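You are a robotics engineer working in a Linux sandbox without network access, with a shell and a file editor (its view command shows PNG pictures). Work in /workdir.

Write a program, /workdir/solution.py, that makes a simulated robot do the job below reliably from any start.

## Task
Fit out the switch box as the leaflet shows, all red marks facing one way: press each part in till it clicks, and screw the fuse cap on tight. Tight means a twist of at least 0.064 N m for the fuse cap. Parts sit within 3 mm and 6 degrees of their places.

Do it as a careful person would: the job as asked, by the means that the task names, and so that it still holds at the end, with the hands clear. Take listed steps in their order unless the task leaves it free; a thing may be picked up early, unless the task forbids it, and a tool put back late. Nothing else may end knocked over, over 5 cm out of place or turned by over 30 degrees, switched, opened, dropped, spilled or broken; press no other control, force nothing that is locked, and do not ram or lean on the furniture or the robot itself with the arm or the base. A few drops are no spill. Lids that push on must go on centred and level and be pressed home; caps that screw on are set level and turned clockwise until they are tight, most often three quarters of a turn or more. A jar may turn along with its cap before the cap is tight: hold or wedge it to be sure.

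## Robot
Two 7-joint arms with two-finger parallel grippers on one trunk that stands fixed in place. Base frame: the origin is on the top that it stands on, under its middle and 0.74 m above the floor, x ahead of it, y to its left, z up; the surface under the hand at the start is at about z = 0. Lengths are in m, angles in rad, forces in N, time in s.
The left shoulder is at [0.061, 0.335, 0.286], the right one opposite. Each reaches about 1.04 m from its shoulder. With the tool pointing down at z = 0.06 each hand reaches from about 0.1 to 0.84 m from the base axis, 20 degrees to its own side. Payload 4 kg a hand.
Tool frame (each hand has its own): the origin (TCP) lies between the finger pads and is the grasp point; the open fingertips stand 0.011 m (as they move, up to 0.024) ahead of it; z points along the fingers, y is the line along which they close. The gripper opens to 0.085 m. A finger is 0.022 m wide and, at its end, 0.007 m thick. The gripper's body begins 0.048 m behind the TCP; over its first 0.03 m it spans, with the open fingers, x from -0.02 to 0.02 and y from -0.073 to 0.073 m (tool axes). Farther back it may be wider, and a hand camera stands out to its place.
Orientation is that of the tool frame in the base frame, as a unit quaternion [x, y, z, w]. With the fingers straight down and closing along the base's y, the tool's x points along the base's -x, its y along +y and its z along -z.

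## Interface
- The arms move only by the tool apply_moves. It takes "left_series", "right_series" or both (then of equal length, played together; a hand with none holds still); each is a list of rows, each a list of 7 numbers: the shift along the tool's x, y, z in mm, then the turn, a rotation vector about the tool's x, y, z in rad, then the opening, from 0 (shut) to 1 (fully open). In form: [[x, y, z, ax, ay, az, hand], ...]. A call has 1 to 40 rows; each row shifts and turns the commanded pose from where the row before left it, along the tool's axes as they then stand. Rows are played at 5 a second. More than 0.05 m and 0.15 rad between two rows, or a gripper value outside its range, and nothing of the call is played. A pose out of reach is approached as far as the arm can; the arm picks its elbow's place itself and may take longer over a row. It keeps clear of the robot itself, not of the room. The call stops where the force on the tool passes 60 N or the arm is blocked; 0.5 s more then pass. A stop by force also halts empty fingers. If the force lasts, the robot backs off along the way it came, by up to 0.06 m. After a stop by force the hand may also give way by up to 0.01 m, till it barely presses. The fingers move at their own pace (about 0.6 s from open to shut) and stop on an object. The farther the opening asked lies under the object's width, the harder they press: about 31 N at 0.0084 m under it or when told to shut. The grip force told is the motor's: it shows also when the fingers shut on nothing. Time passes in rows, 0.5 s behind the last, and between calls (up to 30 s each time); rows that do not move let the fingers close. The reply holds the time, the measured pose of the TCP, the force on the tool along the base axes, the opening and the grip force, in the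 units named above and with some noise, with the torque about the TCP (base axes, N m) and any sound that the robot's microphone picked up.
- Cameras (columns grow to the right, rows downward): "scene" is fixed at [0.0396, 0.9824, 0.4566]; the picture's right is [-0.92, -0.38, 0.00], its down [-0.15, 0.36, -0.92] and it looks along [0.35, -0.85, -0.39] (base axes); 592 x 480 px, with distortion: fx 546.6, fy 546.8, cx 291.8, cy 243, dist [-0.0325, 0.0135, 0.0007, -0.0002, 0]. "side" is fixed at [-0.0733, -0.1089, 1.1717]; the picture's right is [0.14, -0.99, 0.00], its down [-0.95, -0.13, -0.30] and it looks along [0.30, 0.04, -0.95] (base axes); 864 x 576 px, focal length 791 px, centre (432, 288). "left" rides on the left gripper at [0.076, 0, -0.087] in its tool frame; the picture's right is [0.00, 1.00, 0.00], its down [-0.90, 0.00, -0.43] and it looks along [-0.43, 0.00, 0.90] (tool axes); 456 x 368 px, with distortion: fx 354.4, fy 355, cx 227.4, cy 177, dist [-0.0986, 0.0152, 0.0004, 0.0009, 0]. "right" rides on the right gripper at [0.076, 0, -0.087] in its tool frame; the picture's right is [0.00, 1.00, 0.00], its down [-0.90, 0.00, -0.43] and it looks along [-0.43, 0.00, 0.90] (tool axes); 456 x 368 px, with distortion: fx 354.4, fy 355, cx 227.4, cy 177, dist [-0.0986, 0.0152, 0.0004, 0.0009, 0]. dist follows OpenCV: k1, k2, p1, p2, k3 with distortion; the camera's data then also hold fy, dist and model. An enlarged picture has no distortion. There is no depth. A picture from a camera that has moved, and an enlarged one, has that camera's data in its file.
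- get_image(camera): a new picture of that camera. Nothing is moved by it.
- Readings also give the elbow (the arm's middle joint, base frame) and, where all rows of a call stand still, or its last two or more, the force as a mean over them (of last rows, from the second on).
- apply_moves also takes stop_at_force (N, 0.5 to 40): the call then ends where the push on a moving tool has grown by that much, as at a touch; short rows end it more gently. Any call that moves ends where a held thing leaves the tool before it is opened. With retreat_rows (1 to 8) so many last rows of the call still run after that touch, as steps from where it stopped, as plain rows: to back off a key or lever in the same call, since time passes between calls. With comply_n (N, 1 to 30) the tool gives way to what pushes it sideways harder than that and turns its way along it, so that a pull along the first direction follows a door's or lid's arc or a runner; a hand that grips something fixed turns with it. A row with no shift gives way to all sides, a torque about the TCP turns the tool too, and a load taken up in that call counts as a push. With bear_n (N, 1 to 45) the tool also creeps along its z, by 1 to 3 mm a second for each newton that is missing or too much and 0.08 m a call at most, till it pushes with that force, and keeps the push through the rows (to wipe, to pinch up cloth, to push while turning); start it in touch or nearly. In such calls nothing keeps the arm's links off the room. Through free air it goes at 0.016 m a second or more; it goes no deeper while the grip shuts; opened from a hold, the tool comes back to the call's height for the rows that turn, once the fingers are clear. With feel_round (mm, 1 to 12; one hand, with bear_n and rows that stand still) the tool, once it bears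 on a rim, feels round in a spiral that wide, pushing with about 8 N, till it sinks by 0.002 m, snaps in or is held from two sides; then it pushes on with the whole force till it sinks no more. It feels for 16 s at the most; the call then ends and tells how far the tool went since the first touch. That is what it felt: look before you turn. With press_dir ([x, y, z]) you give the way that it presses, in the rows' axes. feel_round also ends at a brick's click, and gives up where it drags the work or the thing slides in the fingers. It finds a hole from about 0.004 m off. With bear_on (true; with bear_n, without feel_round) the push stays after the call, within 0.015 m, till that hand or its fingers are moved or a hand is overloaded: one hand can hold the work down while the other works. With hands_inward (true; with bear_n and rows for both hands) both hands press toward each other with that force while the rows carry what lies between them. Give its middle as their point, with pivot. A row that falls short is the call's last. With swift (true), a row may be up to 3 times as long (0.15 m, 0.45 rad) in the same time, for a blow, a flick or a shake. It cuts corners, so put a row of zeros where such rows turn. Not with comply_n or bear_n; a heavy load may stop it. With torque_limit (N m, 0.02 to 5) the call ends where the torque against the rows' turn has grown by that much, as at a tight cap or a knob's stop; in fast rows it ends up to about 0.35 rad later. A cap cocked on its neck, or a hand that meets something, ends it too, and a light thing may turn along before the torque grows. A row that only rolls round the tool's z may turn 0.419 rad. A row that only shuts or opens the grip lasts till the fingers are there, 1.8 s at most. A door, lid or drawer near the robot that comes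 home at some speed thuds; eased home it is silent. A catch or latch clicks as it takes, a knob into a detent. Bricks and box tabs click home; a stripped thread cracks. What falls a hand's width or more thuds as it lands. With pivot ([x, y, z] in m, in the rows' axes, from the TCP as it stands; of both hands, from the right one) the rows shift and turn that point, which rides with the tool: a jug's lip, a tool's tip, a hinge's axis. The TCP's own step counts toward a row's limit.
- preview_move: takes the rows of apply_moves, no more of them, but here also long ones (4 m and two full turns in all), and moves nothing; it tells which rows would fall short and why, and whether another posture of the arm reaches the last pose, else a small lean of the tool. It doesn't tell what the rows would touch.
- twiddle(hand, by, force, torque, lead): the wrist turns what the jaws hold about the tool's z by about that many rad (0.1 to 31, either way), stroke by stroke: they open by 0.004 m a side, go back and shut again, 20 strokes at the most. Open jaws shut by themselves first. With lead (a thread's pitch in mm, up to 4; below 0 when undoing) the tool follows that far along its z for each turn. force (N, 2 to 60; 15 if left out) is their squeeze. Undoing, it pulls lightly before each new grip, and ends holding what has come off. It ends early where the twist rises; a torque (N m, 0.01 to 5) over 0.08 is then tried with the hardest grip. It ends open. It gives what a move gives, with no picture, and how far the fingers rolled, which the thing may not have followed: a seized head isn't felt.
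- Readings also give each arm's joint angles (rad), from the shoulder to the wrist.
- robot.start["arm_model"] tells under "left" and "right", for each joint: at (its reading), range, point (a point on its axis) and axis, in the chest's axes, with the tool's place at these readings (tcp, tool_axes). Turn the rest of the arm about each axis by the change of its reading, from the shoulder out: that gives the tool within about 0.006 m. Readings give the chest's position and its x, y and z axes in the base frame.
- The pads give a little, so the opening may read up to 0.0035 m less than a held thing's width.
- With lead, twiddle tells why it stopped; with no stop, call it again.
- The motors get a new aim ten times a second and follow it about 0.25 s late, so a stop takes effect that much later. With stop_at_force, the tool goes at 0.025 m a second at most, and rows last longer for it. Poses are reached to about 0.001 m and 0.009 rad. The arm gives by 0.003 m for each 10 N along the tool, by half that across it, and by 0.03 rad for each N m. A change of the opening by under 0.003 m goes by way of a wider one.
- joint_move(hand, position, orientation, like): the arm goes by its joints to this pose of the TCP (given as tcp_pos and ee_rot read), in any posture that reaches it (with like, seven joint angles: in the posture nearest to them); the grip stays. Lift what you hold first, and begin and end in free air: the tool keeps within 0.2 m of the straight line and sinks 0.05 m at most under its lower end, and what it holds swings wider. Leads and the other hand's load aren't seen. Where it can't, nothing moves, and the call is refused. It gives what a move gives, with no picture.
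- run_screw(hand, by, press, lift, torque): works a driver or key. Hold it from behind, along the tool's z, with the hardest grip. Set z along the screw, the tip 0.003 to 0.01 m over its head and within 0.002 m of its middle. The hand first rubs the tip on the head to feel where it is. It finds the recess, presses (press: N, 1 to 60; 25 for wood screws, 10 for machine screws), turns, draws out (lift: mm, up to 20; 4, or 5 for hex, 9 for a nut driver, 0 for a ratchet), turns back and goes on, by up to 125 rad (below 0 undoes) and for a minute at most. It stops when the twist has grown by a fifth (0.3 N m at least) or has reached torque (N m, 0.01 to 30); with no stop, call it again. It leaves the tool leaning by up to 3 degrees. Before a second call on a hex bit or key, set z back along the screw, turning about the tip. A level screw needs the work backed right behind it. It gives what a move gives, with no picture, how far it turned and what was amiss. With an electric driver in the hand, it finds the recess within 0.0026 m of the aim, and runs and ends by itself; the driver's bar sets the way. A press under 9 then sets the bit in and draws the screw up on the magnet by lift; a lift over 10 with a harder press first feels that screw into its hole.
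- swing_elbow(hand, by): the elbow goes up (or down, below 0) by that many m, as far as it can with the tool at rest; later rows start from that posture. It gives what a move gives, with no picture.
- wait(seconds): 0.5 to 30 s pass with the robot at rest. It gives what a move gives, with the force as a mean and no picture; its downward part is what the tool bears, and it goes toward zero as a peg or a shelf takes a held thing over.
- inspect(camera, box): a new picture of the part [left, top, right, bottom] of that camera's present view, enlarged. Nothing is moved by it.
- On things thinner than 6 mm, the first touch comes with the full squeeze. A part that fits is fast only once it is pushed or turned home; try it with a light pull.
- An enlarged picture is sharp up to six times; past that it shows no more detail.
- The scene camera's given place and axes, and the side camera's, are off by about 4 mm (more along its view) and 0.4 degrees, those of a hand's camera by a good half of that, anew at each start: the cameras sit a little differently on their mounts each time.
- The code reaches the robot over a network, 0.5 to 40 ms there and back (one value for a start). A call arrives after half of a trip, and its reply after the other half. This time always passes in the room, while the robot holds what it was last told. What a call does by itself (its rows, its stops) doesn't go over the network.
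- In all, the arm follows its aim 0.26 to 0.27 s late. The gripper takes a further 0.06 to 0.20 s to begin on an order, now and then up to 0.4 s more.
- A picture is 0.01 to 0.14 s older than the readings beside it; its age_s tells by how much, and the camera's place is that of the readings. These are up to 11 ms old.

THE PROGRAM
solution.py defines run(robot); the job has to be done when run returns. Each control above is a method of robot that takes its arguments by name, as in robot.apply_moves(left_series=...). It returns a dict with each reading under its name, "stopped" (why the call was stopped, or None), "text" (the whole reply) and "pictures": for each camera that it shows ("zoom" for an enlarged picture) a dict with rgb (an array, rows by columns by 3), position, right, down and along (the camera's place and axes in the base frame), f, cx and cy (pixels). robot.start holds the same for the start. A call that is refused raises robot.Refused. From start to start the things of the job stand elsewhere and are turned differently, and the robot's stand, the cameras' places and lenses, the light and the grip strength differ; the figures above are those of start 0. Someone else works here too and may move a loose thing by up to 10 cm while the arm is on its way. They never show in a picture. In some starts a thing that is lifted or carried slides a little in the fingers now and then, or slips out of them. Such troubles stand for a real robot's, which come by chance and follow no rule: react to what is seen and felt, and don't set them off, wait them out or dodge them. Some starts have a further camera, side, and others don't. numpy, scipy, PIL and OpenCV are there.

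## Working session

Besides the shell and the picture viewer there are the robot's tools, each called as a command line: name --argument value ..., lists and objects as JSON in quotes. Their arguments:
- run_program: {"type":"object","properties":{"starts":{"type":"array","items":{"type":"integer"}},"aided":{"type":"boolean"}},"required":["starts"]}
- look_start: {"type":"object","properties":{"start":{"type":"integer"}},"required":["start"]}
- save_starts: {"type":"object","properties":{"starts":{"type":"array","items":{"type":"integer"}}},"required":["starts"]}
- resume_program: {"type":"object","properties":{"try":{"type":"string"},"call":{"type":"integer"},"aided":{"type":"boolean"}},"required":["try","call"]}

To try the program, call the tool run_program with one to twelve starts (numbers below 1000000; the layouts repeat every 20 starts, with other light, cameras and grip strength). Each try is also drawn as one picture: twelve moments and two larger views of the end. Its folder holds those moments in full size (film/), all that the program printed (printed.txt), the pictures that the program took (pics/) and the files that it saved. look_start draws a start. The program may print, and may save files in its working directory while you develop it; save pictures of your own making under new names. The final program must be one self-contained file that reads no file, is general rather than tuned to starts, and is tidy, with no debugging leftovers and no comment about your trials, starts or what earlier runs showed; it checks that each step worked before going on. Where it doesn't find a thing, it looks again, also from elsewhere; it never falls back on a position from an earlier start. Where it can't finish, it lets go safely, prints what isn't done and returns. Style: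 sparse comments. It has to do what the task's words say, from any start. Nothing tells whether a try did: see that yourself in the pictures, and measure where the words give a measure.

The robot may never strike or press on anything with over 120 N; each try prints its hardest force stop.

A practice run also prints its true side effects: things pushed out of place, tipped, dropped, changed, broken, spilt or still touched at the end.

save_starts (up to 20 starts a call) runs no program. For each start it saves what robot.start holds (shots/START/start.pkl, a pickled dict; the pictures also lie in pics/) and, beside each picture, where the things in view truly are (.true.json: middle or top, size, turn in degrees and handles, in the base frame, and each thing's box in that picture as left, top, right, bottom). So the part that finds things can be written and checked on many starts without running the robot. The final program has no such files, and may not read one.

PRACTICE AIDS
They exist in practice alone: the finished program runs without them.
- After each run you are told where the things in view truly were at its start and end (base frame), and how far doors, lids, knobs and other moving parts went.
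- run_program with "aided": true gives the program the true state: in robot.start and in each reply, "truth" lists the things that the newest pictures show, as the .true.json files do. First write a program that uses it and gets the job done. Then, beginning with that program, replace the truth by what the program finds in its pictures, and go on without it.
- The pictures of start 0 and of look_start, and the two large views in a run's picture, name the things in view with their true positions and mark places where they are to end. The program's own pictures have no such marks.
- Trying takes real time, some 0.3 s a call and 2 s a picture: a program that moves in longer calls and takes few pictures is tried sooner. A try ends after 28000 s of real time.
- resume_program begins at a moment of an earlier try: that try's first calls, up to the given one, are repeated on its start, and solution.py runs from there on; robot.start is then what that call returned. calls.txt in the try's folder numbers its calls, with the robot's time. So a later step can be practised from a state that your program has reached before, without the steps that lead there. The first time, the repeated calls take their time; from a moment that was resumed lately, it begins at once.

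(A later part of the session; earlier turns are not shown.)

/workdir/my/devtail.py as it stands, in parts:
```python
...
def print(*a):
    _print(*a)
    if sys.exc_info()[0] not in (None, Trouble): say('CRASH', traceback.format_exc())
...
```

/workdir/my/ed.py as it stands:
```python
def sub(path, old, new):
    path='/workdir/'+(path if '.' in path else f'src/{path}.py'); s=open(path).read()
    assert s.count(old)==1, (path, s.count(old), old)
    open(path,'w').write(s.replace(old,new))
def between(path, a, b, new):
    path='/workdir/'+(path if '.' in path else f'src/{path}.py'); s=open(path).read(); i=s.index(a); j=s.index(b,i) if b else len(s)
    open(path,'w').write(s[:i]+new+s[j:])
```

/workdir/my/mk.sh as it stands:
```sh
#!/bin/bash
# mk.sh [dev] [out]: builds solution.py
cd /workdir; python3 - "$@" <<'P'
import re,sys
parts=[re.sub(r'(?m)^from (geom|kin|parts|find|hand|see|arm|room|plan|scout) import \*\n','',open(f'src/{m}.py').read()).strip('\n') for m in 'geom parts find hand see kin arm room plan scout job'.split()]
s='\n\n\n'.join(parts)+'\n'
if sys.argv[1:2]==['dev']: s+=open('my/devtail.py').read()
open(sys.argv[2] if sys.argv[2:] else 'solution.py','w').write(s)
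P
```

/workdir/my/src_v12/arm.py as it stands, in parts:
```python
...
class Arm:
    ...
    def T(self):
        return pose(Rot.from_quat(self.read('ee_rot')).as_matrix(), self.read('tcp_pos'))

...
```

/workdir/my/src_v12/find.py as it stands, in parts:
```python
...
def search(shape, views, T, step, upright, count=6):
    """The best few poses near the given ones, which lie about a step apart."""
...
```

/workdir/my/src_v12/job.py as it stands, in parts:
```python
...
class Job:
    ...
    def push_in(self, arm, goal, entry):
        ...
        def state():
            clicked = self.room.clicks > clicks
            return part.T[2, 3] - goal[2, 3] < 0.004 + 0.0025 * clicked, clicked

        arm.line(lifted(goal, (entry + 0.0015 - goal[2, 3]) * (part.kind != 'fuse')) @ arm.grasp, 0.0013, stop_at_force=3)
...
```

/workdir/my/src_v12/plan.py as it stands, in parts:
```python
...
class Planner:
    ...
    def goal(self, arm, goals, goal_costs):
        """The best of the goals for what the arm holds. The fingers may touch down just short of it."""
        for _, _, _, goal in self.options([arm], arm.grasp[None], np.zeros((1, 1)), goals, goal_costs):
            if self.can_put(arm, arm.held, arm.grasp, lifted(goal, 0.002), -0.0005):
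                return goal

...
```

run_program --starts '[127,128,129,130,131,132,133,134,137,139]'

```text
start 127: the program ran to its end; ended at 872 s after 519 calls; force stops 0; side effects: none; picture: runs/040_start127/film.png
truly, at the start (base frame, m): switch box middle [0.368, 0.128, 0.021], turned 14.0 degrees; pilot lamp module middle [0.151, 0.204, 0.017], turned 13.0 degrees; narrow switch module middle [0.266, 0.49, 0.021], turned 0.0 degrees; three-pin socket module middle [0.487, 0.418, 0.019], turned 31.0 degrees; fan regulator module middle [0.34, 0.549, 0.025], turned 90.0 degrees; fuse holder module middle [0.652, 0.421, 0.018], turned 90.0 degrees; narrow switch module middle [0.11, 0.506, 0.017], turned 161.0 degrees; two-pin socket module middle [0.448, 0.521, 0.019], turned 53.0 degrees; wide switch module middle [0.322, 0.454, 0.021], turned 10.0 degrees; trim frame middle [0.35, -0.134, 0.016], turned -90.0 degrees; trim frame middle [0.435, -0.133, 0.016], turned -90.0 degrees; regulator knob middle [0.159, -0.229, 0.009], turned 3.0 degrees; fuse cap middle [0.568, -0.219, 0.01], turned -144.0 degrees; three-pin adaptor middle [0.111, 0.067, 0.024], turned 43.0 degrees; plug-in night lamp middle [0.158, -0.132, 0.031], turned 23.0 degrees; blue parts tray middle [0.371, 0.44, 0.008], turned -90.0 degrees
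truly, at the end (base frame, m): switch box middle [0.368, 0.128, 0.021], turned 14.0 degrees; pilot lamp module middle [0.299, 0.146, 0.041], turned 13.0 degrees; narrow switch module middle [0.324, 0.152, 0.041], turned 14.0 degrees; three-pin socket module middle [0.36, 0.161, 0.039], turned 13.0 degrees; fan regulator module middle [0.409, 0.173, 0.045], turned 13.0 degrees; fuse holder module middle [0.319, 0.064, 0.042], turned -166.0 degrees; narrow switch module middle [0.344, 0.07, 0.041], turned 14.0 degrees; two-pin socket module middle [0.38, 0.079, 0.039], turned 14.0 degrees; wide switch module middle [0.429, 0.091, 0.041], turned 14.0 degrees; trim frame middle [0.36, 0.161, 0.047], turned 14.0 degrees; trim frame middle [0.38, 0.079, 0.047], turned 14.0 degrees; regulator knob middle [0.409, 0.173, 0.063], turned 14.0 degrees; fuse cap middle [0.32, 0.064, 0.064], turned -92.0 degrees; three-pin adaptor middle [0.36, 0.161, 0.063], turned 13.0 degrees; plug-in night lamp middle [0.38, 0.079, 0.069], turned 14.0 degrees; blue parts tray middle [0.336, -0.174, 0.012], turned -90.0 degrees
The switch box is fitted out.
 519  871.6 end cpu 65 rss 546 /workdir/runs/040_start127

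start 128: the program ran to its end; ended at 865 s after 492 calls; force stops 0; side effects: none; picture: runs/040_start128/film.png
truly, at the start (base frame, m): cartridge fuse middle [0.276, -0.435, 0.02], turned -90.0 degrees; switch box middle [0.326, -0.077, 0.021], turned -87.0 degrees; pilot lamp module middle [0.579, 0.203, 0.017], turned -176.0 degrees; narrow switch module middle [0.12, 0.21, 0.017], turned 161.0 degrees; three-pin socket module middle [0.274, 0.362, 0.019], turned 14.0 degrees; fan regulator module middle [0.391, 0.212, 0.025], turned -4.0 degrees; fuse holder module middle [0.326, 0.121, 0.022], turned -8.0 degrees; narrow switch module middle [0.467, 0.338, 0.021], turned -24.0 degrees; two-pin socket module middle [0.276, 0.24, 0.019], turned -150.0 degrees; wide switch module middle [0.487, 0.262, 0.021], turned 169.0 degrees; trim frame middle [0.386, -0.33, 0.016], turned -90.0 degrees; trim frame middle [0.471, -0.33, 0.016], turned -90.0 degrees; regulator knob middle [0.098, -0.216, 0.009], turned 54.0 degrees; fuse cap middle [0.241, -0.243, 0.014], turned 119.0 degrees; three-pin adaptor middle [0.152, -0.005, 0.024], turned 120.0 degrees; plug-in night lamp middle [0.482, -0.173, 0.031], turned 138.0 degrees
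truly, at the end (base frame, m): switch box middle [0.326, -0.077, 0.021], turned -87.0 degrees; pilot lamp module middle [0.357, -0.013, 0.041], turned 93.0 degrees; narrow switch module middle [0.274, -0.042, 0.042], turned -87.0 degrees; three-pin socket module middle [0.36, -0.075, 0.039], turned -87.0 degrees; fan regulator module middle [0.363, -0.125, 0.045], turned -87.0 degrees; fuse holder module middle [0.273, -0.017, 0.042], turned -87.0 degrees; narrow switch module middle [0.358, -0.038, 0.042], turned -87.0 degrees; two-pin socket module middle [0.276, -0.08, 0.039], turned -87.0 degrees; wide switch module middle [0.279, -0.13, 0.041], turned -87.0 degrees; trim frame middle [0.36, -0.075, 0.047], turned 93.0 degrees; trim frame middle [0.276, -0.08, 0.047], turned 93.0 degrees; regulator knob middle [0.363, -0.125, 0.063], turned -86.0 degrees; fuse cap middle [0.273, -0.018, 0.064], turned 131.0 degrees; three-pin adaptor middle [0.36, -0.075, 0.063], turned -87.0 degrees; plug-in night lamp middle [0.276, -0.08, 0.069], turned 93.0 degrees; blue parts tray middle [0.371, 0.24, 0.008], turned -90.0 degrees
The switch box is fitted out.
 492  865.5 end cpu 51 rss 358 /workdir/runs/040_start128

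start 129: the program ran to its end; ended at 968 s after 564 calls; force stops 0; side effects: none; picture: runs/040_start129/film.png
truly, at the start (base frame, m): cartridge fuse middle [0.276, -0.335, 0.02], turned -90.0 degrees; switch box middle [0.266, 0.061, 0.021], turned -84.0 degrees; pilot lamp module middle [0.437, 0.136, 0.017], turned -156.0 degrees; narrow switch module middle [0.251, 0.479, 0.021], turned 91.0 degrees; three-pin socket module middle [0.435, 0.318, 0.019], turned 120.0 degrees; fan regulator module middle [0.389, 0.423, 0.025], turned -89.0 degrees; fuse holder module middle [0.465, -0.015, 0.018], turned 113.0 degrees; narrow switch module middle [0.23, 0.407, 0.021], turned 177.0 degrees; two-pin socket module middle [0.454, 0.43, 0.019], turned -169.0 degrees; wide switch module middle [0.31, 0.26, 0.021], turned -96.0 degrees; trim frame middle [0.386, -0.23, 0.016], turned -90.0 degrees; trim frame middle [0.471, -0.23, 0.016], turned -90.0 degrees; regulator knob middle [0.447, -0.466, 0.009], turned -141.0 degrees; fuse cap middle [0.414, -0.084, 0.01], turned -96.0 degrees; three-pin adaptor middle [0.575, -0.317, 0.024], turned 156.0 degrees; plug-in night lamp middle [0.301, -0.386, 0.035], turned 85.0 degrees
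truly, at the end (base frame, m): switch box middle [0.267, 0.06, 0.021], turned -84.0 degrees; pilot lamp module middle [0.294, 0.126, 0.041], turned -84.0 degrees; narrow switch module middle [0.297, 0.101, 0.042], turned -84.0 degrees; three-pin socket module middle [0.301, 0.064, 0.039], turned -84.0 degrees; fan regulator module middle [0.306, 0.014, 0.045], turned -84.0 degrees; fuse holder module middle [0.211, 0.118, 0.042], turned 96.0 degrees; narrow switch module middle [0.214, 0.093, 0.041], turned -84.0 degrees; two-pin socket module middle [0.217, 0.055, 0.039], turned 96.0 degrees; wide switch module middle [0.222, 0.006, 0.041], turned -85.0 degrees; trim frame middle [0.301, 0.064, 0.047], turned -84.0 degrees; trim frame middle [0.217, 0.055, 0.047], turned -84.0 degrees; regulator knob middle [0.306, 0.014, 0.063], turned -84.0 degrees; fuse cap middle [0.211, 0.118, 0.064], turned -62.0 degrees; three-pin adaptor middle [0.301, 0.064, 0.062], turned -84.0 degrees; plug-in night lamp middle [0.217, 0.055, 0.069], turned 96.0 degrees; blue parts tray middle [0.371, -0.27, 0.012], turned -90.0 degrees
Trying again: the frame slipped out of the fingers.
Trying again: the night lamp did not click in.
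The switch box is fitted out.
 564  968.0 end cpu 59 rss 378 /workdir/runs/040_start129

start 130: the program ran to its end; ended at 875 s after 509 calls; force stops 0; side effects: none; picture: runs/040_start130/film.png
truly, at the start (base frame, m): cartridge fuse middle [0.276, -0.335, 0.02], turned -90.0 degrees; switch box middle [0.246, 0.001, 0.021], turned -178.0 degrees; pilot lamp module middle [0.346, 0.23, 0.021], turned 177.0 degrees; narrow switch module middle [0.202, 0.134, 0.017], turned 72.0 degrees; three-pin socket module middle [0.151, 0.203, 0.015], turned 66.0 degrees; fan regulator module middle [0.438, 0.455, 0.025], turned 141.0 degrees; fuse holder module middle [0.359, 0.413, 0.022], turned 16.0 degrees; narrow switch module middle [0.262, 0.241, 0.021], turned -39.0 degrees; two-pin socket module middle [0.461, 0.126, 0.015], turned -32.0 degrees; wide switch module middle [0.402, 0.222, 0.021], turned 112.0 degrees; trim frame middle [0.386, -0.23, 0.016], turned -90.0 degrees; trim frame middle [0.471, -0.23, 0.016], turned -90.0 degrees; regulator knob middle [0.48, -0.092, 0.009], turned 28.0 degrees; fuse cap middle [0.535, -0.472, 0.01], turned -127.0 degrees; three-pin adaptor middle [0.318, -0.328, 0.028], turned -168.0 degrees; plug-in night lamp middle [0.451, -0.027, 0.031], turned 60.0 degrees
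truly, at the end (base frame, m): cartridge fuse middle [0.307, 0.045, 0.052], turned -9.0 degrees; switch box middle [0.245, -0.004, 0.021], turned 180.0 degrees; pilot lamp module middle [0.307, -0.038, 0.041], turned 179.0 degrees; narrow switch module middle [0.282, -0.038, 0.041], turned 179.0 degrees; three-pin socket module middle [0.245, -0.038, 0.039], turned 179.0 degrees; fan regulator module middle [0.195, -0.037, 0.045], turned 179.0 degrees; fuse holder module middle [0.308, 0.046, 0.042], turned 0.0 degrees; narrow switch module middle [0.283, 0.046, 0.042], turned 179.0 degrees; two-pin socket module middle [0.245, 0.046, 0.039], turned -1.0 degrees; wide switch module middle [0.195, 0.047, 0.041], turned 179.0 degrees; trim frame middle [0.245, -0.038, 0.047], turned 179.0 degrees; trim frame middle [0.245, 0.046, 0.047], turned 179.0 degrees; regulator knob middle [0.195, -0.037, 0.063], turned 180.0 degrees; fuse cap middle [0.308, 0.046, 0.064], turned -53.0 degrees; three-pin adaptor middle [0.245, -0.038, 0.062], turned 179.0 degrees; plug-in night lamp middle [0.245, 0.046, 0.069], turned -1.0 degrees
The switch box is fitted out.
 509  875.4 end cpu 51 rss 363 /workdir/runs/040_start130

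start 131: the program ran to its end; ended at 1014 s after 562 calls; force stops 0; side effects: none; picture: runs/040_start131/film.png
truly, at the start (base frame, m): switch box middle [0.403, -0.078, 0.021], turned -92.0 degrees; pilot lamp module middle [0.114, 0.194, 0.017], turned 84.0 degrees; narrow switch module middle [0.13, 0.261, 0.017], turned 106.0 degrees; three-pin socket module middle [0.45, 0.216, 0.019], turned 66.0 degrees; fan regulator module middle [0.247, 0.327, 0.025], turned 23.0 degrees; fuse holder module middle [0.422, 0.142, 0.022], turned 0.0 degrees; narrow switch module middle [0.13, 0.422, 0.017], turned 69.0 degrees; two-pin socket module middle [0.231, 0.026, 0.015], turned 140.0 degrees; wide switch module middle [0.275, 0.227, 0.021], turned 71.0 degrees; trim frame middle [0.365, -0.359, 0.016], turned -87.0 degrees; trim frame middle [0.45, -0.354, 0.016], turned -87.0 degrees; regulator knob middle [0.57, -0.552, 0.009], turned 49.0 degrees; fuse cap middle [0.289, -0.51, 0.014], turned -59.0 degrees; three-pin adaptor middle [0.47, -0.499, 0.028], turned -89.0 degrees; plug-in night lamp middle [0.235, -0.09, 0.031], turned 115.0 degrees; blue parts tray middle [0.352, -0.4, 0.012], turned -87.0 degrees
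truly, at the end (base frame, m): switch box middle [0.403, -0.076, 0.021], turned -92.0 degrees; pilot lamp module middle [0.439, -0.015, 0.041], turned -93.0 degrees; narrow switch module middle [0.438, -0.04, 0.042], turned -92.0 degrees; three-pin socket module middle [0.437, -0.078, 0.039], turned -92.0 degrees; fan regulator module middle [0.435, -0.128, 0.045], turned -92.0 degrees; fuse holder module middle [0.355, -0.012, 0.042], turned -92.0 degrees; narrow switch module middle [0.354, -0.037, 0.042], turned -93.0 degrees; two-pin socket module middle [0.353, -0.074, 0.039], turned 88.0 degrees; wide switch module middle [0.351, -0.124, 0.041], turned -92.0 degrees; trim frame middle [0.437, -0.078, 0.047], turned 88.0 degrees; trim frame middle [0.353, -0.074, 0.047], turned 87.0 degrees; regulator knob middle [0.435, -0.128, 0.063], turned -92.0 degrees; fuse cap middle [0.355, -0.012, 0.065], turned 34.0 degrees; three-pin adaptor middle [0.437, -0.078, 0.062], turned -92.0 degrees; plug-in night lamp middle [0.353, -0.074, 0.069], turned 88.0 degrees; blue parts tray middle [0.371, 0.24, 0.008], turned -90.0 degrees
The switch box is fitted out.
 562 1014.0 end cpu 74 rss 348 /workdir/runs/040_start131

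start 132: the program ran to its end; ended at 839 s after 479 calls; force stops 0; side effects: none; picture: runs/040_start132/film.png
truly, at the start (base frame, m): cartridge fuse middle [0.276, -0.335, 0.02], turned -90.0 degrees; switch box middle [0.411, 0.059, 0.021], turned -95.0 degrees; pilot lamp module middle [0.501, 0.415, 0.021], turned 127.0 degrees; narrow switch module middle [0.377, 0.573, 0.017], turned 73.0 degrees; three-pin socket module middle [0.569, 0.328, 0.015], turned 90.0 degrees; fan regulator module middle [0.416, 0.399, 0.025], turned -149.0 degrees; fuse holder module middle [0.392, 0.219, 0.022], turned -164.0 degrees; narrow switch module middle [0.309, 0.319, 0.021], turned -53.0 degrees; two-pin socket module middle [0.252, 0.118, 0.015], turned 80.0 degrees; wide switch module middle [0.282, 0.385, 0.021], turned 19.0 degrees; trim frame middle [0.386, -0.23, 0.016], turned -90.0 degrees; trim frame middle [0.471, -0.23, 0.016], turned -90.0 degrees; regulator knob middle [0.278, -0.457, 0.009], turned -34.0 degrees; fuse cap middle [0.319, -0.23, 0.014], turned 170.0 degrees; three-pin adaptor middle [0.089, -0.227, 0.024], turned -94.0 degrees; plug-in night lamp middle [0.23, 0.047, 0.031], turned -92.0 degrees
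truly, at the end (base frame, m): switch box middle [0.411, 0.059, 0.021], turned -95.0 degrees; pilot lamp module middle [0.45, 0.118, 0.042], turned 85.0 degrees; narrow switch module middle [0.365, 0.101, 0.041], turned -96.0 degrees; three-pin socket module middle [0.445, 0.056, 0.039], turned -96.0 degrees; fan regulator module middle [0.44, 0.006, 0.045], turned -95.0 degrees; fuse holder module middle [0.367, 0.126, 0.042], turned -95.0 degrees; narrow switch module middle [0.449, 0.093, 0.041], turned -95.0 degrees; two-pin socket module middle [0.361, 0.064, 0.039], turned 84.0 degrees; wide switch module middle [0.356, 0.014, 0.041], turned -96.0 degrees; trim frame middle [0.445, 0.056, 0.047], turned -95.0 degrees; trim frame middle [0.361, 0.064, 0.047], turned -96.0 degrees; regulator knob middle [0.44, 0.006, 0.063], turned -95.0 degrees; fuse cap middle [0.367, 0.126, 0.064], turned -147.0 degrees; three-pin adaptor middle [0.445, 0.056, 0.062], turned -96.0 degrees; plug-in night lamp middle [0.361, 0.064, 0.069], turned -96.0 degrees; blue parts tray middle [0.371, -0.27, 0.012], turned -90.0 degrees
The switch box is fitted out.
 479  839.3 end cpu 45 rss 351 /workdir/runs/040_start132

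start 133: the program ran to its end; ended at 929 s after 518 calls; force stops 0; side effects: none; picture: runs/040_start133/film.png
truly, at the start (base frame, m): cartridge fuse middle [0.276, -0.335, 0.02], turned -90.0 degrees; switch box middle [0.326, 0.037, 0.021], turned 25.0 degrees; pilot lamp module middle [0.378, 0.342, 0.021], turned 10.0 degrees; narrow switch module middle [0.27, 0.271, 0.021], turned -81.0 degrees; three-pin socket module middle [0.502, 0.351, 0.019], turned -92.0 degrees; fan regulator module middle [0.463, 0.445, 0.025], turned -65.0 degrees; fuse holder module middle [0.398, 0.278, 0.022], turned 19.0 degrees; narrow switch module middle [0.143, 0.43, 0.017], turned -39.0 degrees; two-pin socket module middle [0.277, 0.364, 0.019], turned -156.0 degrees; wide switch module middle [0.384, 0.214, 0.021], turned -88.0 degrees; trim frame middle [0.386, -0.23, 0.016], turned -90.0 degrees; trim frame middle [0.471, -0.23, 0.016], turned -90.0 degrees; regulator knob middle [0.585, -0.238, 0.009], turned -115.0 degrees; fuse cap middle [0.281, -0.468, 0.01], turned 33.0 degrees; three-pin adaptor middle [0.213, -0.394, 0.026], turned 98.0 degrees; plug-in night lamp middle [0.49, -0.103, 0.031], turned 175.0 degrees
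truly, at the end (base frame, m): cartridge fuse middle [0.29, -0.035, 0.052], turned 145.0 degrees; switch box middle [0.325, 0.036, 0.021], turned 25.0 degrees; pilot lamp module middle [0.255, 0.041, 0.041], turned 24.0 degrees; narrow switch module middle [0.277, 0.051, 0.041], turned 25.0 degrees; three-pin socket module middle [0.311, 0.067, 0.039], turned 24.0 degrees; fan regulator module middle [0.357, 0.088, 0.045], turned 24.0 degrees; fuse holder module middle [0.29, -0.035, 0.042], turned 25.0 degrees; narrow switch module middle [0.312, -0.025, 0.041], turned 24.0 degrees; two-pin socket module middle [0.346, -0.009, 0.039], turned -155.0 degrees; wide switch module middle [0.392, 0.012, 0.041], turned 24.0 degrees; trim frame middle [0.311, 0.067, 0.047], turned 24.0 degrees; trim frame middle [0.346, -0.009, 0.047], turned 24.0 degrees; regulator knob middle [0.357, 0.088, 0.063], turned 24.0 degrees; fuse cap middle [0.29, -0.035, 0.065], turned 131.0 degrees; three-pin adaptor middle [0.311, 0.067, 0.063], turned 24.0 degrees; plug-in night lamp middle [0.346, -0.009, 0.069], turned -155.0 degrees
The switch box is fitted out.
 518  928.8 end cpu 61 rss 394 /workdir/runs/040_start133

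start 134: the program ran to its end; ended at 819 s after 477 calls; force stops 0; side effects: none; picture: runs/040_start134/film.png
truly, at the start (base frame, m): cartridge fuse middle [0.255, -0.32, 0.02], turned -88.0 degrees; switch box middle [0.399, 0.047, 0.021], turned -91.0 degrees; pilot lamp module middle [0.179, 0.079, 0.017], turned -169.0 degrees; narrow switch module middle [0.487, 0.459, 0.021], turned 162.0 degrees; three-pin socket module middle [0.472, 0.373, 0.019], turned -48.0 degrees; fan regulator module middle [0.373, 0.264, 0.025], turned -10.0 degrees; fuse holder module middle [0.278, 0.132, 0.018], turned 165.0 degrees; narrow switch module middle [0.116, 0.118, 0.017], turned -114.0 degrees; two-pin socket module middle [0.451, 0.267, 0.019], turned 108.0 degrees; wide switch module middle [0.265, 0.329, 0.021], turned 159.0 degrees; trim frame middle [0.361, -0.211, 0.016], turned -88.0 degrees; trim frame middle [0.446, -0.208, 0.016], turned -88.0 degrees; regulator knob middle [0.53, -0.472, 0.009], turned -154.0 degrees; fuse cap middle [0.21, -0.349, 0.014], turned -94.0 degrees; three-pin adaptor middle [0.17, -0.193, 0.024], turned 14.0 degrees; plug-in night lamp middle [0.234, -0.086, 0.031], turned 155.0 degrees
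truly, at the end (base frame, m): cartridge fuse middle [0.351, 0.11, 0.052], turned -61.0 degrees; switch box middle [0.399, 0.047, 0.021], turned -91.0 degrees; pilot lamp module middle [0.435, 0.108, 0.041], turned 89.0 degrees; narrow switch module middle [0.351, 0.085, 0.041], turned -91.0 degrees; three-pin socket module middle [0.433, 0.046, 0.039], turned -91.0 degrees; fan regulator module middle [0.432, -0.004, 0.045], turned -91.0 degrees; fuse holder module middle [0.351, 0.11, 0.042], turned 89.0 degrees; narrow switch module middle [0.435, 0.083, 0.042], turned -91.0 degrees; two-pin socket module middle [0.35, 0.048, 0.039], turned 89.0 degrees; wide switch module middle [0.348, -0.002, 0.041], turned -91.0 degrees; trim frame middle [0.433, 0.046, 0.047], turned -91.0 degrees; trim frame middle [0.35, 0.048, 0.047], turned -92.0 degrees; regulator knob middle [0.432, -0.004, 0.063], turned -92.0 degrees; fuse cap middle [0.351, 0.11, 0.064], turned -62.0 degrees; three-pin adaptor middle [0.434, 0.046, 0.063], turned -91.0 degrees; plug-in night lamp middle [0.35, 0.047, 0.069], turned 89.0 degrees
The switch box is fitted out.
 477  819.5 end cpu 55 rss 361 /workdir/runs/040_start134

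start 137: the program ran to its end; ended at 971 s after 534 calls; force stops 0; side effects: none; picture: runs/040_start137/film.png
truly, at the start (base frame, m): cartridge fuse middle [0.258, -0.387, 0.02], turned -88.0 degrees; switch box middle [0.41, 0.023, 0.021], turned -86.0 degrees; pilot lamp module middle [0.395, 0.336, 0.021], turned -93.0 degrees; narrow switch module middle [0.337, 0.366, 0.021], turned -176.0 degrees; three-pin socket module middle [0.181, 0.149, 0.015], turned -5.0 degrees; fan regulator module middle [0.582, 0.345, 0.021], turned -21.0 degrees; fuse holder module middle [0.386, 0.269, 0.022], turned 21.0 degrees; narrow switch module middle [0.257, 0.256, 0.021], turned 146.0 degrees; two-pin socket module middle [0.451, 0.432, 0.019], turned 76.0 degrees; wide switch module middle [0.204, 0.052, 0.017], turned -166.0 degrees; trim frame middle [0.363, -0.277, 0.016], turned -88.0 degrees; trim frame middle [0.448, -0.273, 0.016], turned -88.0 degrees; regulator knob middle [0.253, -0.429, 0.013], turned -93.0 degrees; fuse cap middle [0.405, -0.444, 0.014], turned -70.0 degrees; three-pin adaptor middle [0.254, -0.08, 0.024], turned -23.0 degrees; plug-in night lamp middle [0.352, -0.437, 0.021], turned -56.0 degrees
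truly, at the end (base frame, m): cartridge fuse middle [0.356, 0.082, 0.052], turned -24.0 degrees; switch box middle [0.41, 0.023, 0.021], turned -86.0 degrees; pilot lamp module middle [0.44, 0.088, 0.041], turned -86.0 degrees; narrow switch module middle [0.358, 0.057, 0.041], turned -86.0 degrees; three-pin socket module middle [0.444, 0.026, 0.039], turned -86.0 degrees; fan regulator module middle [0.448, -0.024, 0.045], turned -86.0 degrees; fuse holder module middle [0.356, 0.082, 0.042], turned -86.0 degrees; narrow switch module middle [0.442, 0.063, 0.041], turned -85.0 degrees; two-pin socket module middle [0.361, 0.02, 0.039], turned -86.0 degrees; wide switch module middle [0.364, -0.03, 0.041], turned -86.0 degrees; trim frame middle [0.444, 0.026, 0.047], turned -86.0 degrees; trim frame middle [0.361, 0.02, 0.047], turned -86.0 degrees; regulator knob middle [0.448, -0.024, 0.063], turned -87.0 degrees; fuse cap middle [0.356, 0.082, 0.064], turned 74.0 degrees; three-pin adaptor middle [0.444, 0.026, 0.063], turned -86.0 degrees; plug-in night lamp middle [0.36, 0.02, 0.069], turned -86.0 degrees
The switch box is fitted out.
 534  970.6 end cpu 103 rss 583 /workdir/runs/040_start137

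start 139: the program ran to its end; ended at 879 s after 511 calls; force stops 0; side effects: none; picture: runs/040_start139/film.png
truly, at the start (base frame, m): cartridge fuse middle [0.276, -0.335, 0.02], turned -90.0 degrees; switch box middle [0.407, 0.025, 0.021], turned -95.0 degrees; pilot lamp module middle [0.335, 0.361, 0.021], turned -26.0 degrees; narrow switch module middle [0.318, 0.435, 0.021], turned -54.0 degrees; three-pin socket module middle [0.236, 0.1, 0.015], turned -77.0 degrees; fan regulator module middle [0.423, 0.42, 0.025], turned 112.0 degrees; fuse holder module middle [0.556, 0.345, 0.018], turned -123.0 degrees; narrow switch module middle [0.225, 0.358, 0.021], turned -177.0 degrees; two-pin socket module middle [0.452, 0.254, 0.019], turned -179.0 degrees; wide switch module middle [0.295, 0.23, 0.021], turned -28.0 degrees; trim frame middle [0.386, -0.23, 0.016], turned -90.0 degrees; trim frame middle [0.471, -0.23, 0.016], turned -90.0 degrees; regulator knob middle [0.137, -0.242, 0.009], turned 36.0 degrees; fuse cap middle [0.258, -0.408, 0.014], turned 124.0 degrees; three-pin adaptor middle [0.257, 0.011, 0.024], turned -41.0 degrees; plug-in night lamp middle [0.176, -0.072, 0.031], turned 135.0 degrees
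truly, at the end (base frame, m): switch box middle [0.407, 0.025, 0.021], turned -96.0 degrees; pilot lamp module middle [0.447, 0.083, 0.041], turned -96.0 degrees; narrow switch module middle [0.361, 0.067, 0.042], turned -96.0 degrees; three-pin socket module middle [0.441, 0.021, 0.039], turned -96.0 degrees; fan regulator module middle [0.436, -0.028, 0.045], turned -96.0 degrees; fuse holder module middle [0.364, 0.092, 0.042], turned -96.0 degrees; narrow switch module middle [0.445, 0.059, 0.042], turned -95.0 degrees; two-pin socket module middle [0.357, 0.029, 0.039], turned 84.0 degrees; wide switch module middle [0.353, -0.02, 0.041], turned -96.0 degrees; trim frame middle [0.441, 0.021, 0.047], turned -96.0 degrees; trim frame middle [0.357, 0.029, 0.047], turned -96.0 degrees; regulator knob middle [0.436, -0.028, 0.063], turned -95.0 degrees; fuse cap middle [0.364, 0.091, 0.064], turned -161.0 degrees; three-pin adaptor middle [0.441, 0.021, 0.063], turned -96.0 degrees; plug-in night lamp middle [0.357, 0.03, 0.07], turned 84.0 degrees; blue parts tray middle [0.371, -0.27, 0.012], turned -90.0 degrees
Trying again: the narrow switch did not come up in the grip.
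Trying again: the fuse cap slipped out of the fingers.
The switch box is fitted out.
 511  879.2 end cpu 54 rss 569 /workdir/runs/040_start139
```

```bash
cd /workdir; cat > my/ends.py <<'E'
import cv2,glob,sys,numpy as np
rows=[]
for d in sorted(glob.glob(f'/workdir/runs/{sys.argv[1]}_start*')):
    F=sorted(glob.glob(d+'/film/*')); a=[cv2.imread(F[0]),cv2.imread(F[-1])]
    w=np.flatnonzero(a[0].max((0,2))>8); a=[cv2.resize(x[:,w[0]:w[-1]],(270,250),interpolation=cv2.INTER_AREA) for x in a]
    im=np.hstack(a); cv2.putText(im,d.split('start')[-1],(5,20),0,0.7,(0,255,255),2); rows.append(im)
rows+=[rows[0]*0]*(-len(rows)%3)
cv2.imwrite('/tmp/m.png',np.vstack([np.hstack(rows[i:i+3]) for i in range(0,len(rows),3)]))
E
python3 my/ends.py 040; awk '/== night lamp/{f=1} f' runs/040_start129/log.txt | cut -c1-165 | head -80; grep -c CRASH runs/040_*/log.txt | grep -v ":0"
```

```text
 482  819.0 == night lamp
 482  819.0 plan direct right cost 0.5 lean 0 goal [218.2  55.2  37.6]
 485  824.4 see night lamp mid [ 301.7 -386.4   34.5] yaw 84.3 tilt 0.0 fit 0.81 v1 SURE
 485  824.4 examined night lamp -> [ 0.5 -0.1  0. ] [ 0. -0.  0.]
 489  829.8    apply r {'stop_at_force': 5} [ 301.5 -387.2   47.9] F [0.0, 0.2, 0.0] gap 0.0606 
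 491  832.1    apply r {'stop_at_force': 6} [ 302.1 -386.5   60.4] F [0.8, -0.2, -0.7] gap 0.0402 
 492  833.4 pick True gap 40.2
 494  837.7 box [-0.  -0.  -0.1] [ 0.   0.  -0.1] sup 0.69 4034
 496  839.3 box [-0.1 -0.4 -0.1] [-0.  0. -0.] sup 0.84 3135
 497  840.4 over [ 0.1  0.5 23.5] [ 0.1 -0.1 -0. ] true -
 498  841.8    apply r {'stop_at_force': 3} [217.4  55.3 103.3] F [-1.1, 0.2, -0.8] gap 0.0402 stopped in row 4 (right hand): the force on the tool changed by as muc
 499  845.2    apply r {'bear_n': 7} [217.1  55.8  97.5] F [-1.7, -0.9, 6.7] gap 0.0402 
 500  853.5    apply r {'bear_n': 8, 'feel_round': 3} [217.5  55.   92.8] F [0.5, -0.5, -0.6] gap 0.0402 the right tool went since the first touch: [0.0002, -0.0008,
 501  855.2    apply r {'bear_n': 12} [217.9  55.7  91.9] F [0.7, -1.1, 11.5] gap 0.0402 
 502  857.0    apply r {'bear_n': 18} [217.9  55.6  91.9] F [0.3, -0.5, 16.8] gap 0.0402 
 503  858.7    apply r {'bear_n': 25} [217.9  55.5  91.9] F [-1.8, -0.3, 23.4] gap 0.0402 
 503  858.7 in False True [ 0.3  0.2 10.5] [ 0.6 -0.3  0.1]
 504  859.8    apply r  [217.9  51.5 157.7] F [-0.3, -0.1, 0.1] gap 0.0402 heard: pop
 506  860.7 box [ 0.5  0.1 -0.1] [ 0.  -0.   0.1] sup 0.64 4024
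 508  862.2 box [-0.2 -0.2 -0. ] [-0.   0.  -0.1] sup 0.80 3145
 509  863.3 over [ 0.3  0.1 23.9] [-0.1 -0.2  0.3] true -
 510  864.8    apply r {'stop_at_force': 3} [217.4  55.1  99.3] F [-0.4, 0.1, -0.8] gap 0.0402 
 511  868.1    apply r {'bear_n': 7} [217.6  54.9  91.9] F [0.9, 0.5, 5.5] gap 0.0402 heard: snap
 512  869.9    apply r {'bear_n': 12} [217.7  55.   91.8] F [0.7, -0.9, 10.7] gap 0.0402 
 513  871.6    apply r {'bear_n': 18} [218.   55.1  91.6] F [0.5, -1.4, 18.5] gap 0.0402 
 514  873.4    apply r {'bear_n': 25} [218.   55.   91.6] F [0.1, 0.4, 22.4] gap 0.0402 
 514  873.4 in False True [-0.1  0.  10.2] [ 0.6 -0.   0.2]
 515  874.5    apply r  [216.8  52.6 157.6] F [-0.5, -0.2, 0.1] gap 0.0402 heard: pop
 517  875.3 box [ 0.1  0.4 -0.1] [0.  0.  0.1] sup 0.63 4008
 519  876.8 box [-0.1 -0.5 -0. ] [-0.  0. -0.] sup 0.81 3170
 520  877.9 over [ 0.1 -0.  23.9] [-0.1  0.   0.2] true -
 521  879.4    apply r {'stop_at_force': 3} [217.3  54.9  99.5] F [-0.4, 0.1, -0.4] gap 0.0402 
 522  882.8    apply r {'bear_n': 7} [217.7  55.3  92. ] F [0.2, -0.2, 5.9] gap 0.0402 heard: snap
 523  884.5    apply r {'bear_n': 12} [217.7  55.2  91.9] F [-0.4, -0.5, 11.8] gap 0.0402 
 524  886.3    apply r {'bear_n': 18} [217.9  55.3  91.8] F [0.6, -0.8, 18.4] gap 0.0402 
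 525  888.0    apply r {'bear_n': 25} [217.9  55.2  91.8] F [-0.1, -1.7, 25.0] gap 0.0402 
 525  888.0 in False True [ 0.   0.1 10.5] [0.6 0.1 0.2]
 526  889.1    apply r  [216.4  52.5 155.2] F [0.7, -0.2, -0.3] gap 0.0402 heard: pop
 526  889.1 TROUBLE the night lamp did not click in
 526  889.1 PUT night lamp [ 301.7 -386.4    4. ] yaw 84.3 tilt 0.0
 529  896.7    apply r {'stop_at_force': 2.5} [ 301.7 -386.3   72.1] F [-0.7, 0.2, 0.4] gap 0.0402 stopped in row 4 (right hand): the force on the tool changed by as
 530  913.8    apply r {'bear_n': 8, 'feel_round': 3} [ 304.7 -386.9   71.7] F [-0.4, 2.0, 5.9] gap 0.0402 the right tool went since the first touch: [0.0029, -0.000
 533  917.3 == night lamp
 533  917.3 plan direct right cost 0.4 lean 0 goal [217.7  55.1  37.2]
 536  923.8 see night lamp mid [ 304.3 -392.4   59.5] yaw -7.4 tilt 0.0 fit 0.77 v1 
 536  923.8 examined night lamp -> [-5.7 -0.2  1.3] [ 0.2  0.2 89.5]
 538  923.8 see night lamp mid [ 299.5 -407.6   20.8] yaw 175.6 tilt 167.2 fit 0.29 v1 
 539  923.8 see night lamp mid [ 301.1 -412.9   34.5] yaw 76.9 tilt 0.0 fit 0.15 v1 
 539  923.8 pick False gap 85.1
 539  923.8 == night lamp
 540  930.9 visit right [ 304.3 -392.4   59.5] 0.25
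 541  930.9 see night lamp mid [ 306.5 -388.4   52.6] yaw 84.1 tilt 3.8 fit 0.80 v1 
 541  930.9 see night lamp mid [ 304.9 -386.8   48.7] yaw 81.8 tilt 1.5 fit 0.83 v2 SURE
 541  930.9 examined night lamp -> [  0.5  -6.4 -10.8] [-1.6  0.5 89.2]
 542  930.9 plan direct right cost 0.5 lean 0 goal [217.7  55.1  37.2]
 544  937.3 see night lamp mid [ 305.3 -388.2   47.8] yaw -97.4 tilt 1.5 fit 0.83 v1 SURE
 544  937.3 examined night lamp -> [ 1.4  0.6 -0.9] [-0.  -0.   0.7]
 548  942.9    apply r {'stop_at_force': 5} [ 305.5 -388.4   63.2] F [0.6, 0.6, 0.5] gap 0.0546 
 550  945.2    apply r {'stop_at_force': 6} [ 305.6 -388.6   74.6] F [-1.0, 0.0, -0.4] gap 0.0339 
 551  946.7 pick True gap 33.9
 553  951.1 box [ 0.   0.8 -0. ] [-0.  -0.   0.3] sup 0.68 3823
 555  952.6 box [ 0.1 -0.2  0. ] [-0.  0. -0.] sup 0.80 2597
 556  953.7 over [ 0.2 -0.2 23.5] [-0.2  0.   0.1] true -
 557  955.2    apply r {'stop_at_force': 3} [218.4  54.8 101.2] F [0.1, -0.2, -1.1] gap 0.0339 
 558  958.6    apply r {'bear_n': 7} [217.2  54.4  83.8] F [-1.3, -1.1, 6.6] gap 0.0339 heard: snap
 558  958.6 in True True [ 0.3 -1.6  0.3] [-0.6  0.3  0.2]
 559  959.9    apply r {'bear_n': 3} [217.2  54.4  83.8] F [1.3, 2.4, 2.7] gap 0.0339 
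 563  962.9 seated True [ 0.7 -0.1  0.5] [ 0.1 -0.2  0.1] fit 0.87
 563  962.9 done night lamp (0, -42, 38) clicks 13
 564  968.0 end cpu 59 rss 378 /workdir/runs/040_start129
```

View /tmp/m.png

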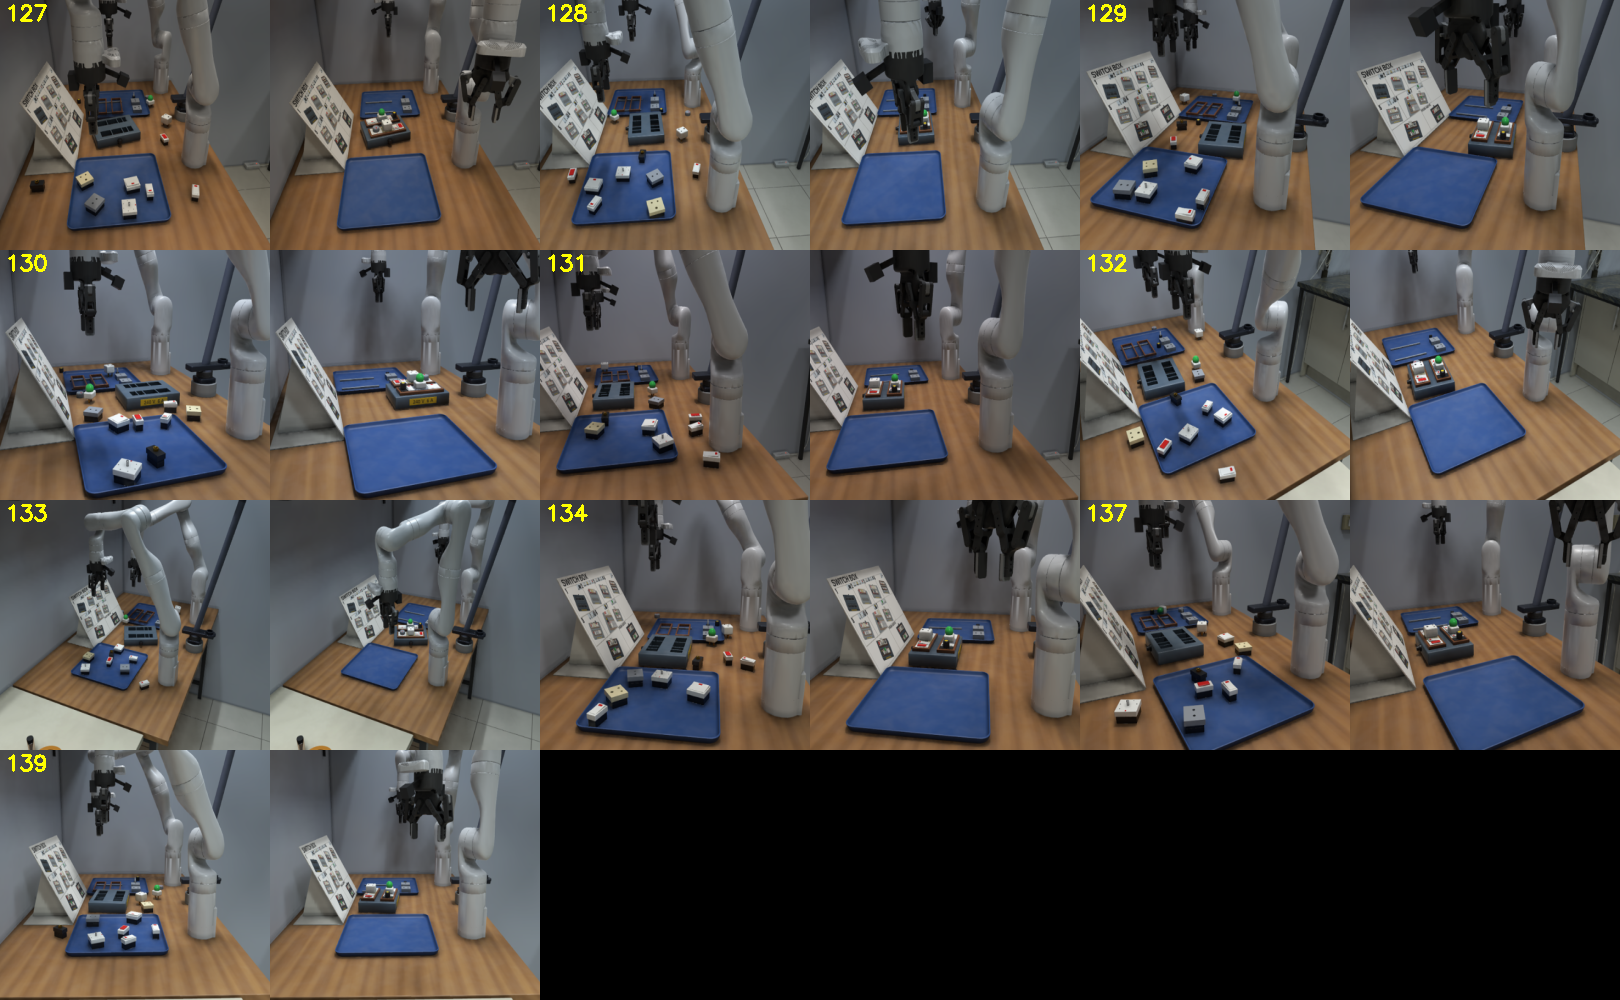

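```bash
cd /workdir/my; python3 - <<'E'
from ed import *
sub('job', """            return part.T[2, 3] - goal[2, 3] < 0.004 + 0.0025 * clicked, clicked
""", """            return part.T[2, 3] < (entry - 0.004 if clicked else goal[2, 3] + 0.004), clicked
""")
E
cd ..; my/mk.sh dev; rm -rf my/src_v13; cp -r src my/src_v13; python3 - <<'E'
import glob,re,numpy as np,collections
D=collections.defaultdict(list)
for f in glob.glob('/workdir/runs/03[5-9]_*/log.txt')+glob.glob('/workdir/runs/040_*/log.txt'):
    kind=None
    for l in open(f):
        m=re.search(r' == (.*)',l)
        if m: kind=m[1]
        m=re.search(r' in (\w+) (\w+) \[(.*?)\]',l)
        if m and m[2]=='True':
            z=float(m[3].split()[2])
            if z>5: D[kind].append((z,f.split('/')[-2],int(l[:4])))
for k,v in D.items(): print(k,v)
E
```

```text
three-pin socket [(5.2, '037_start113', 159)]
fan regulator [(5.4, '037_start117', 289), (6.4, '039_start121', 182)]
narrow switch [(5.4, '037_start117', 502), (6.5, '040_start130', 124), (6.4, '040_start130', 138)]
night lamp [(5.2, '036_start102', 951), (10.5, '040_start129', 503), (10.2, '040_start129', 514), (10.5, '040_start129', 525)]
wide switch [(6.2, '040_start134', 269)]
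```

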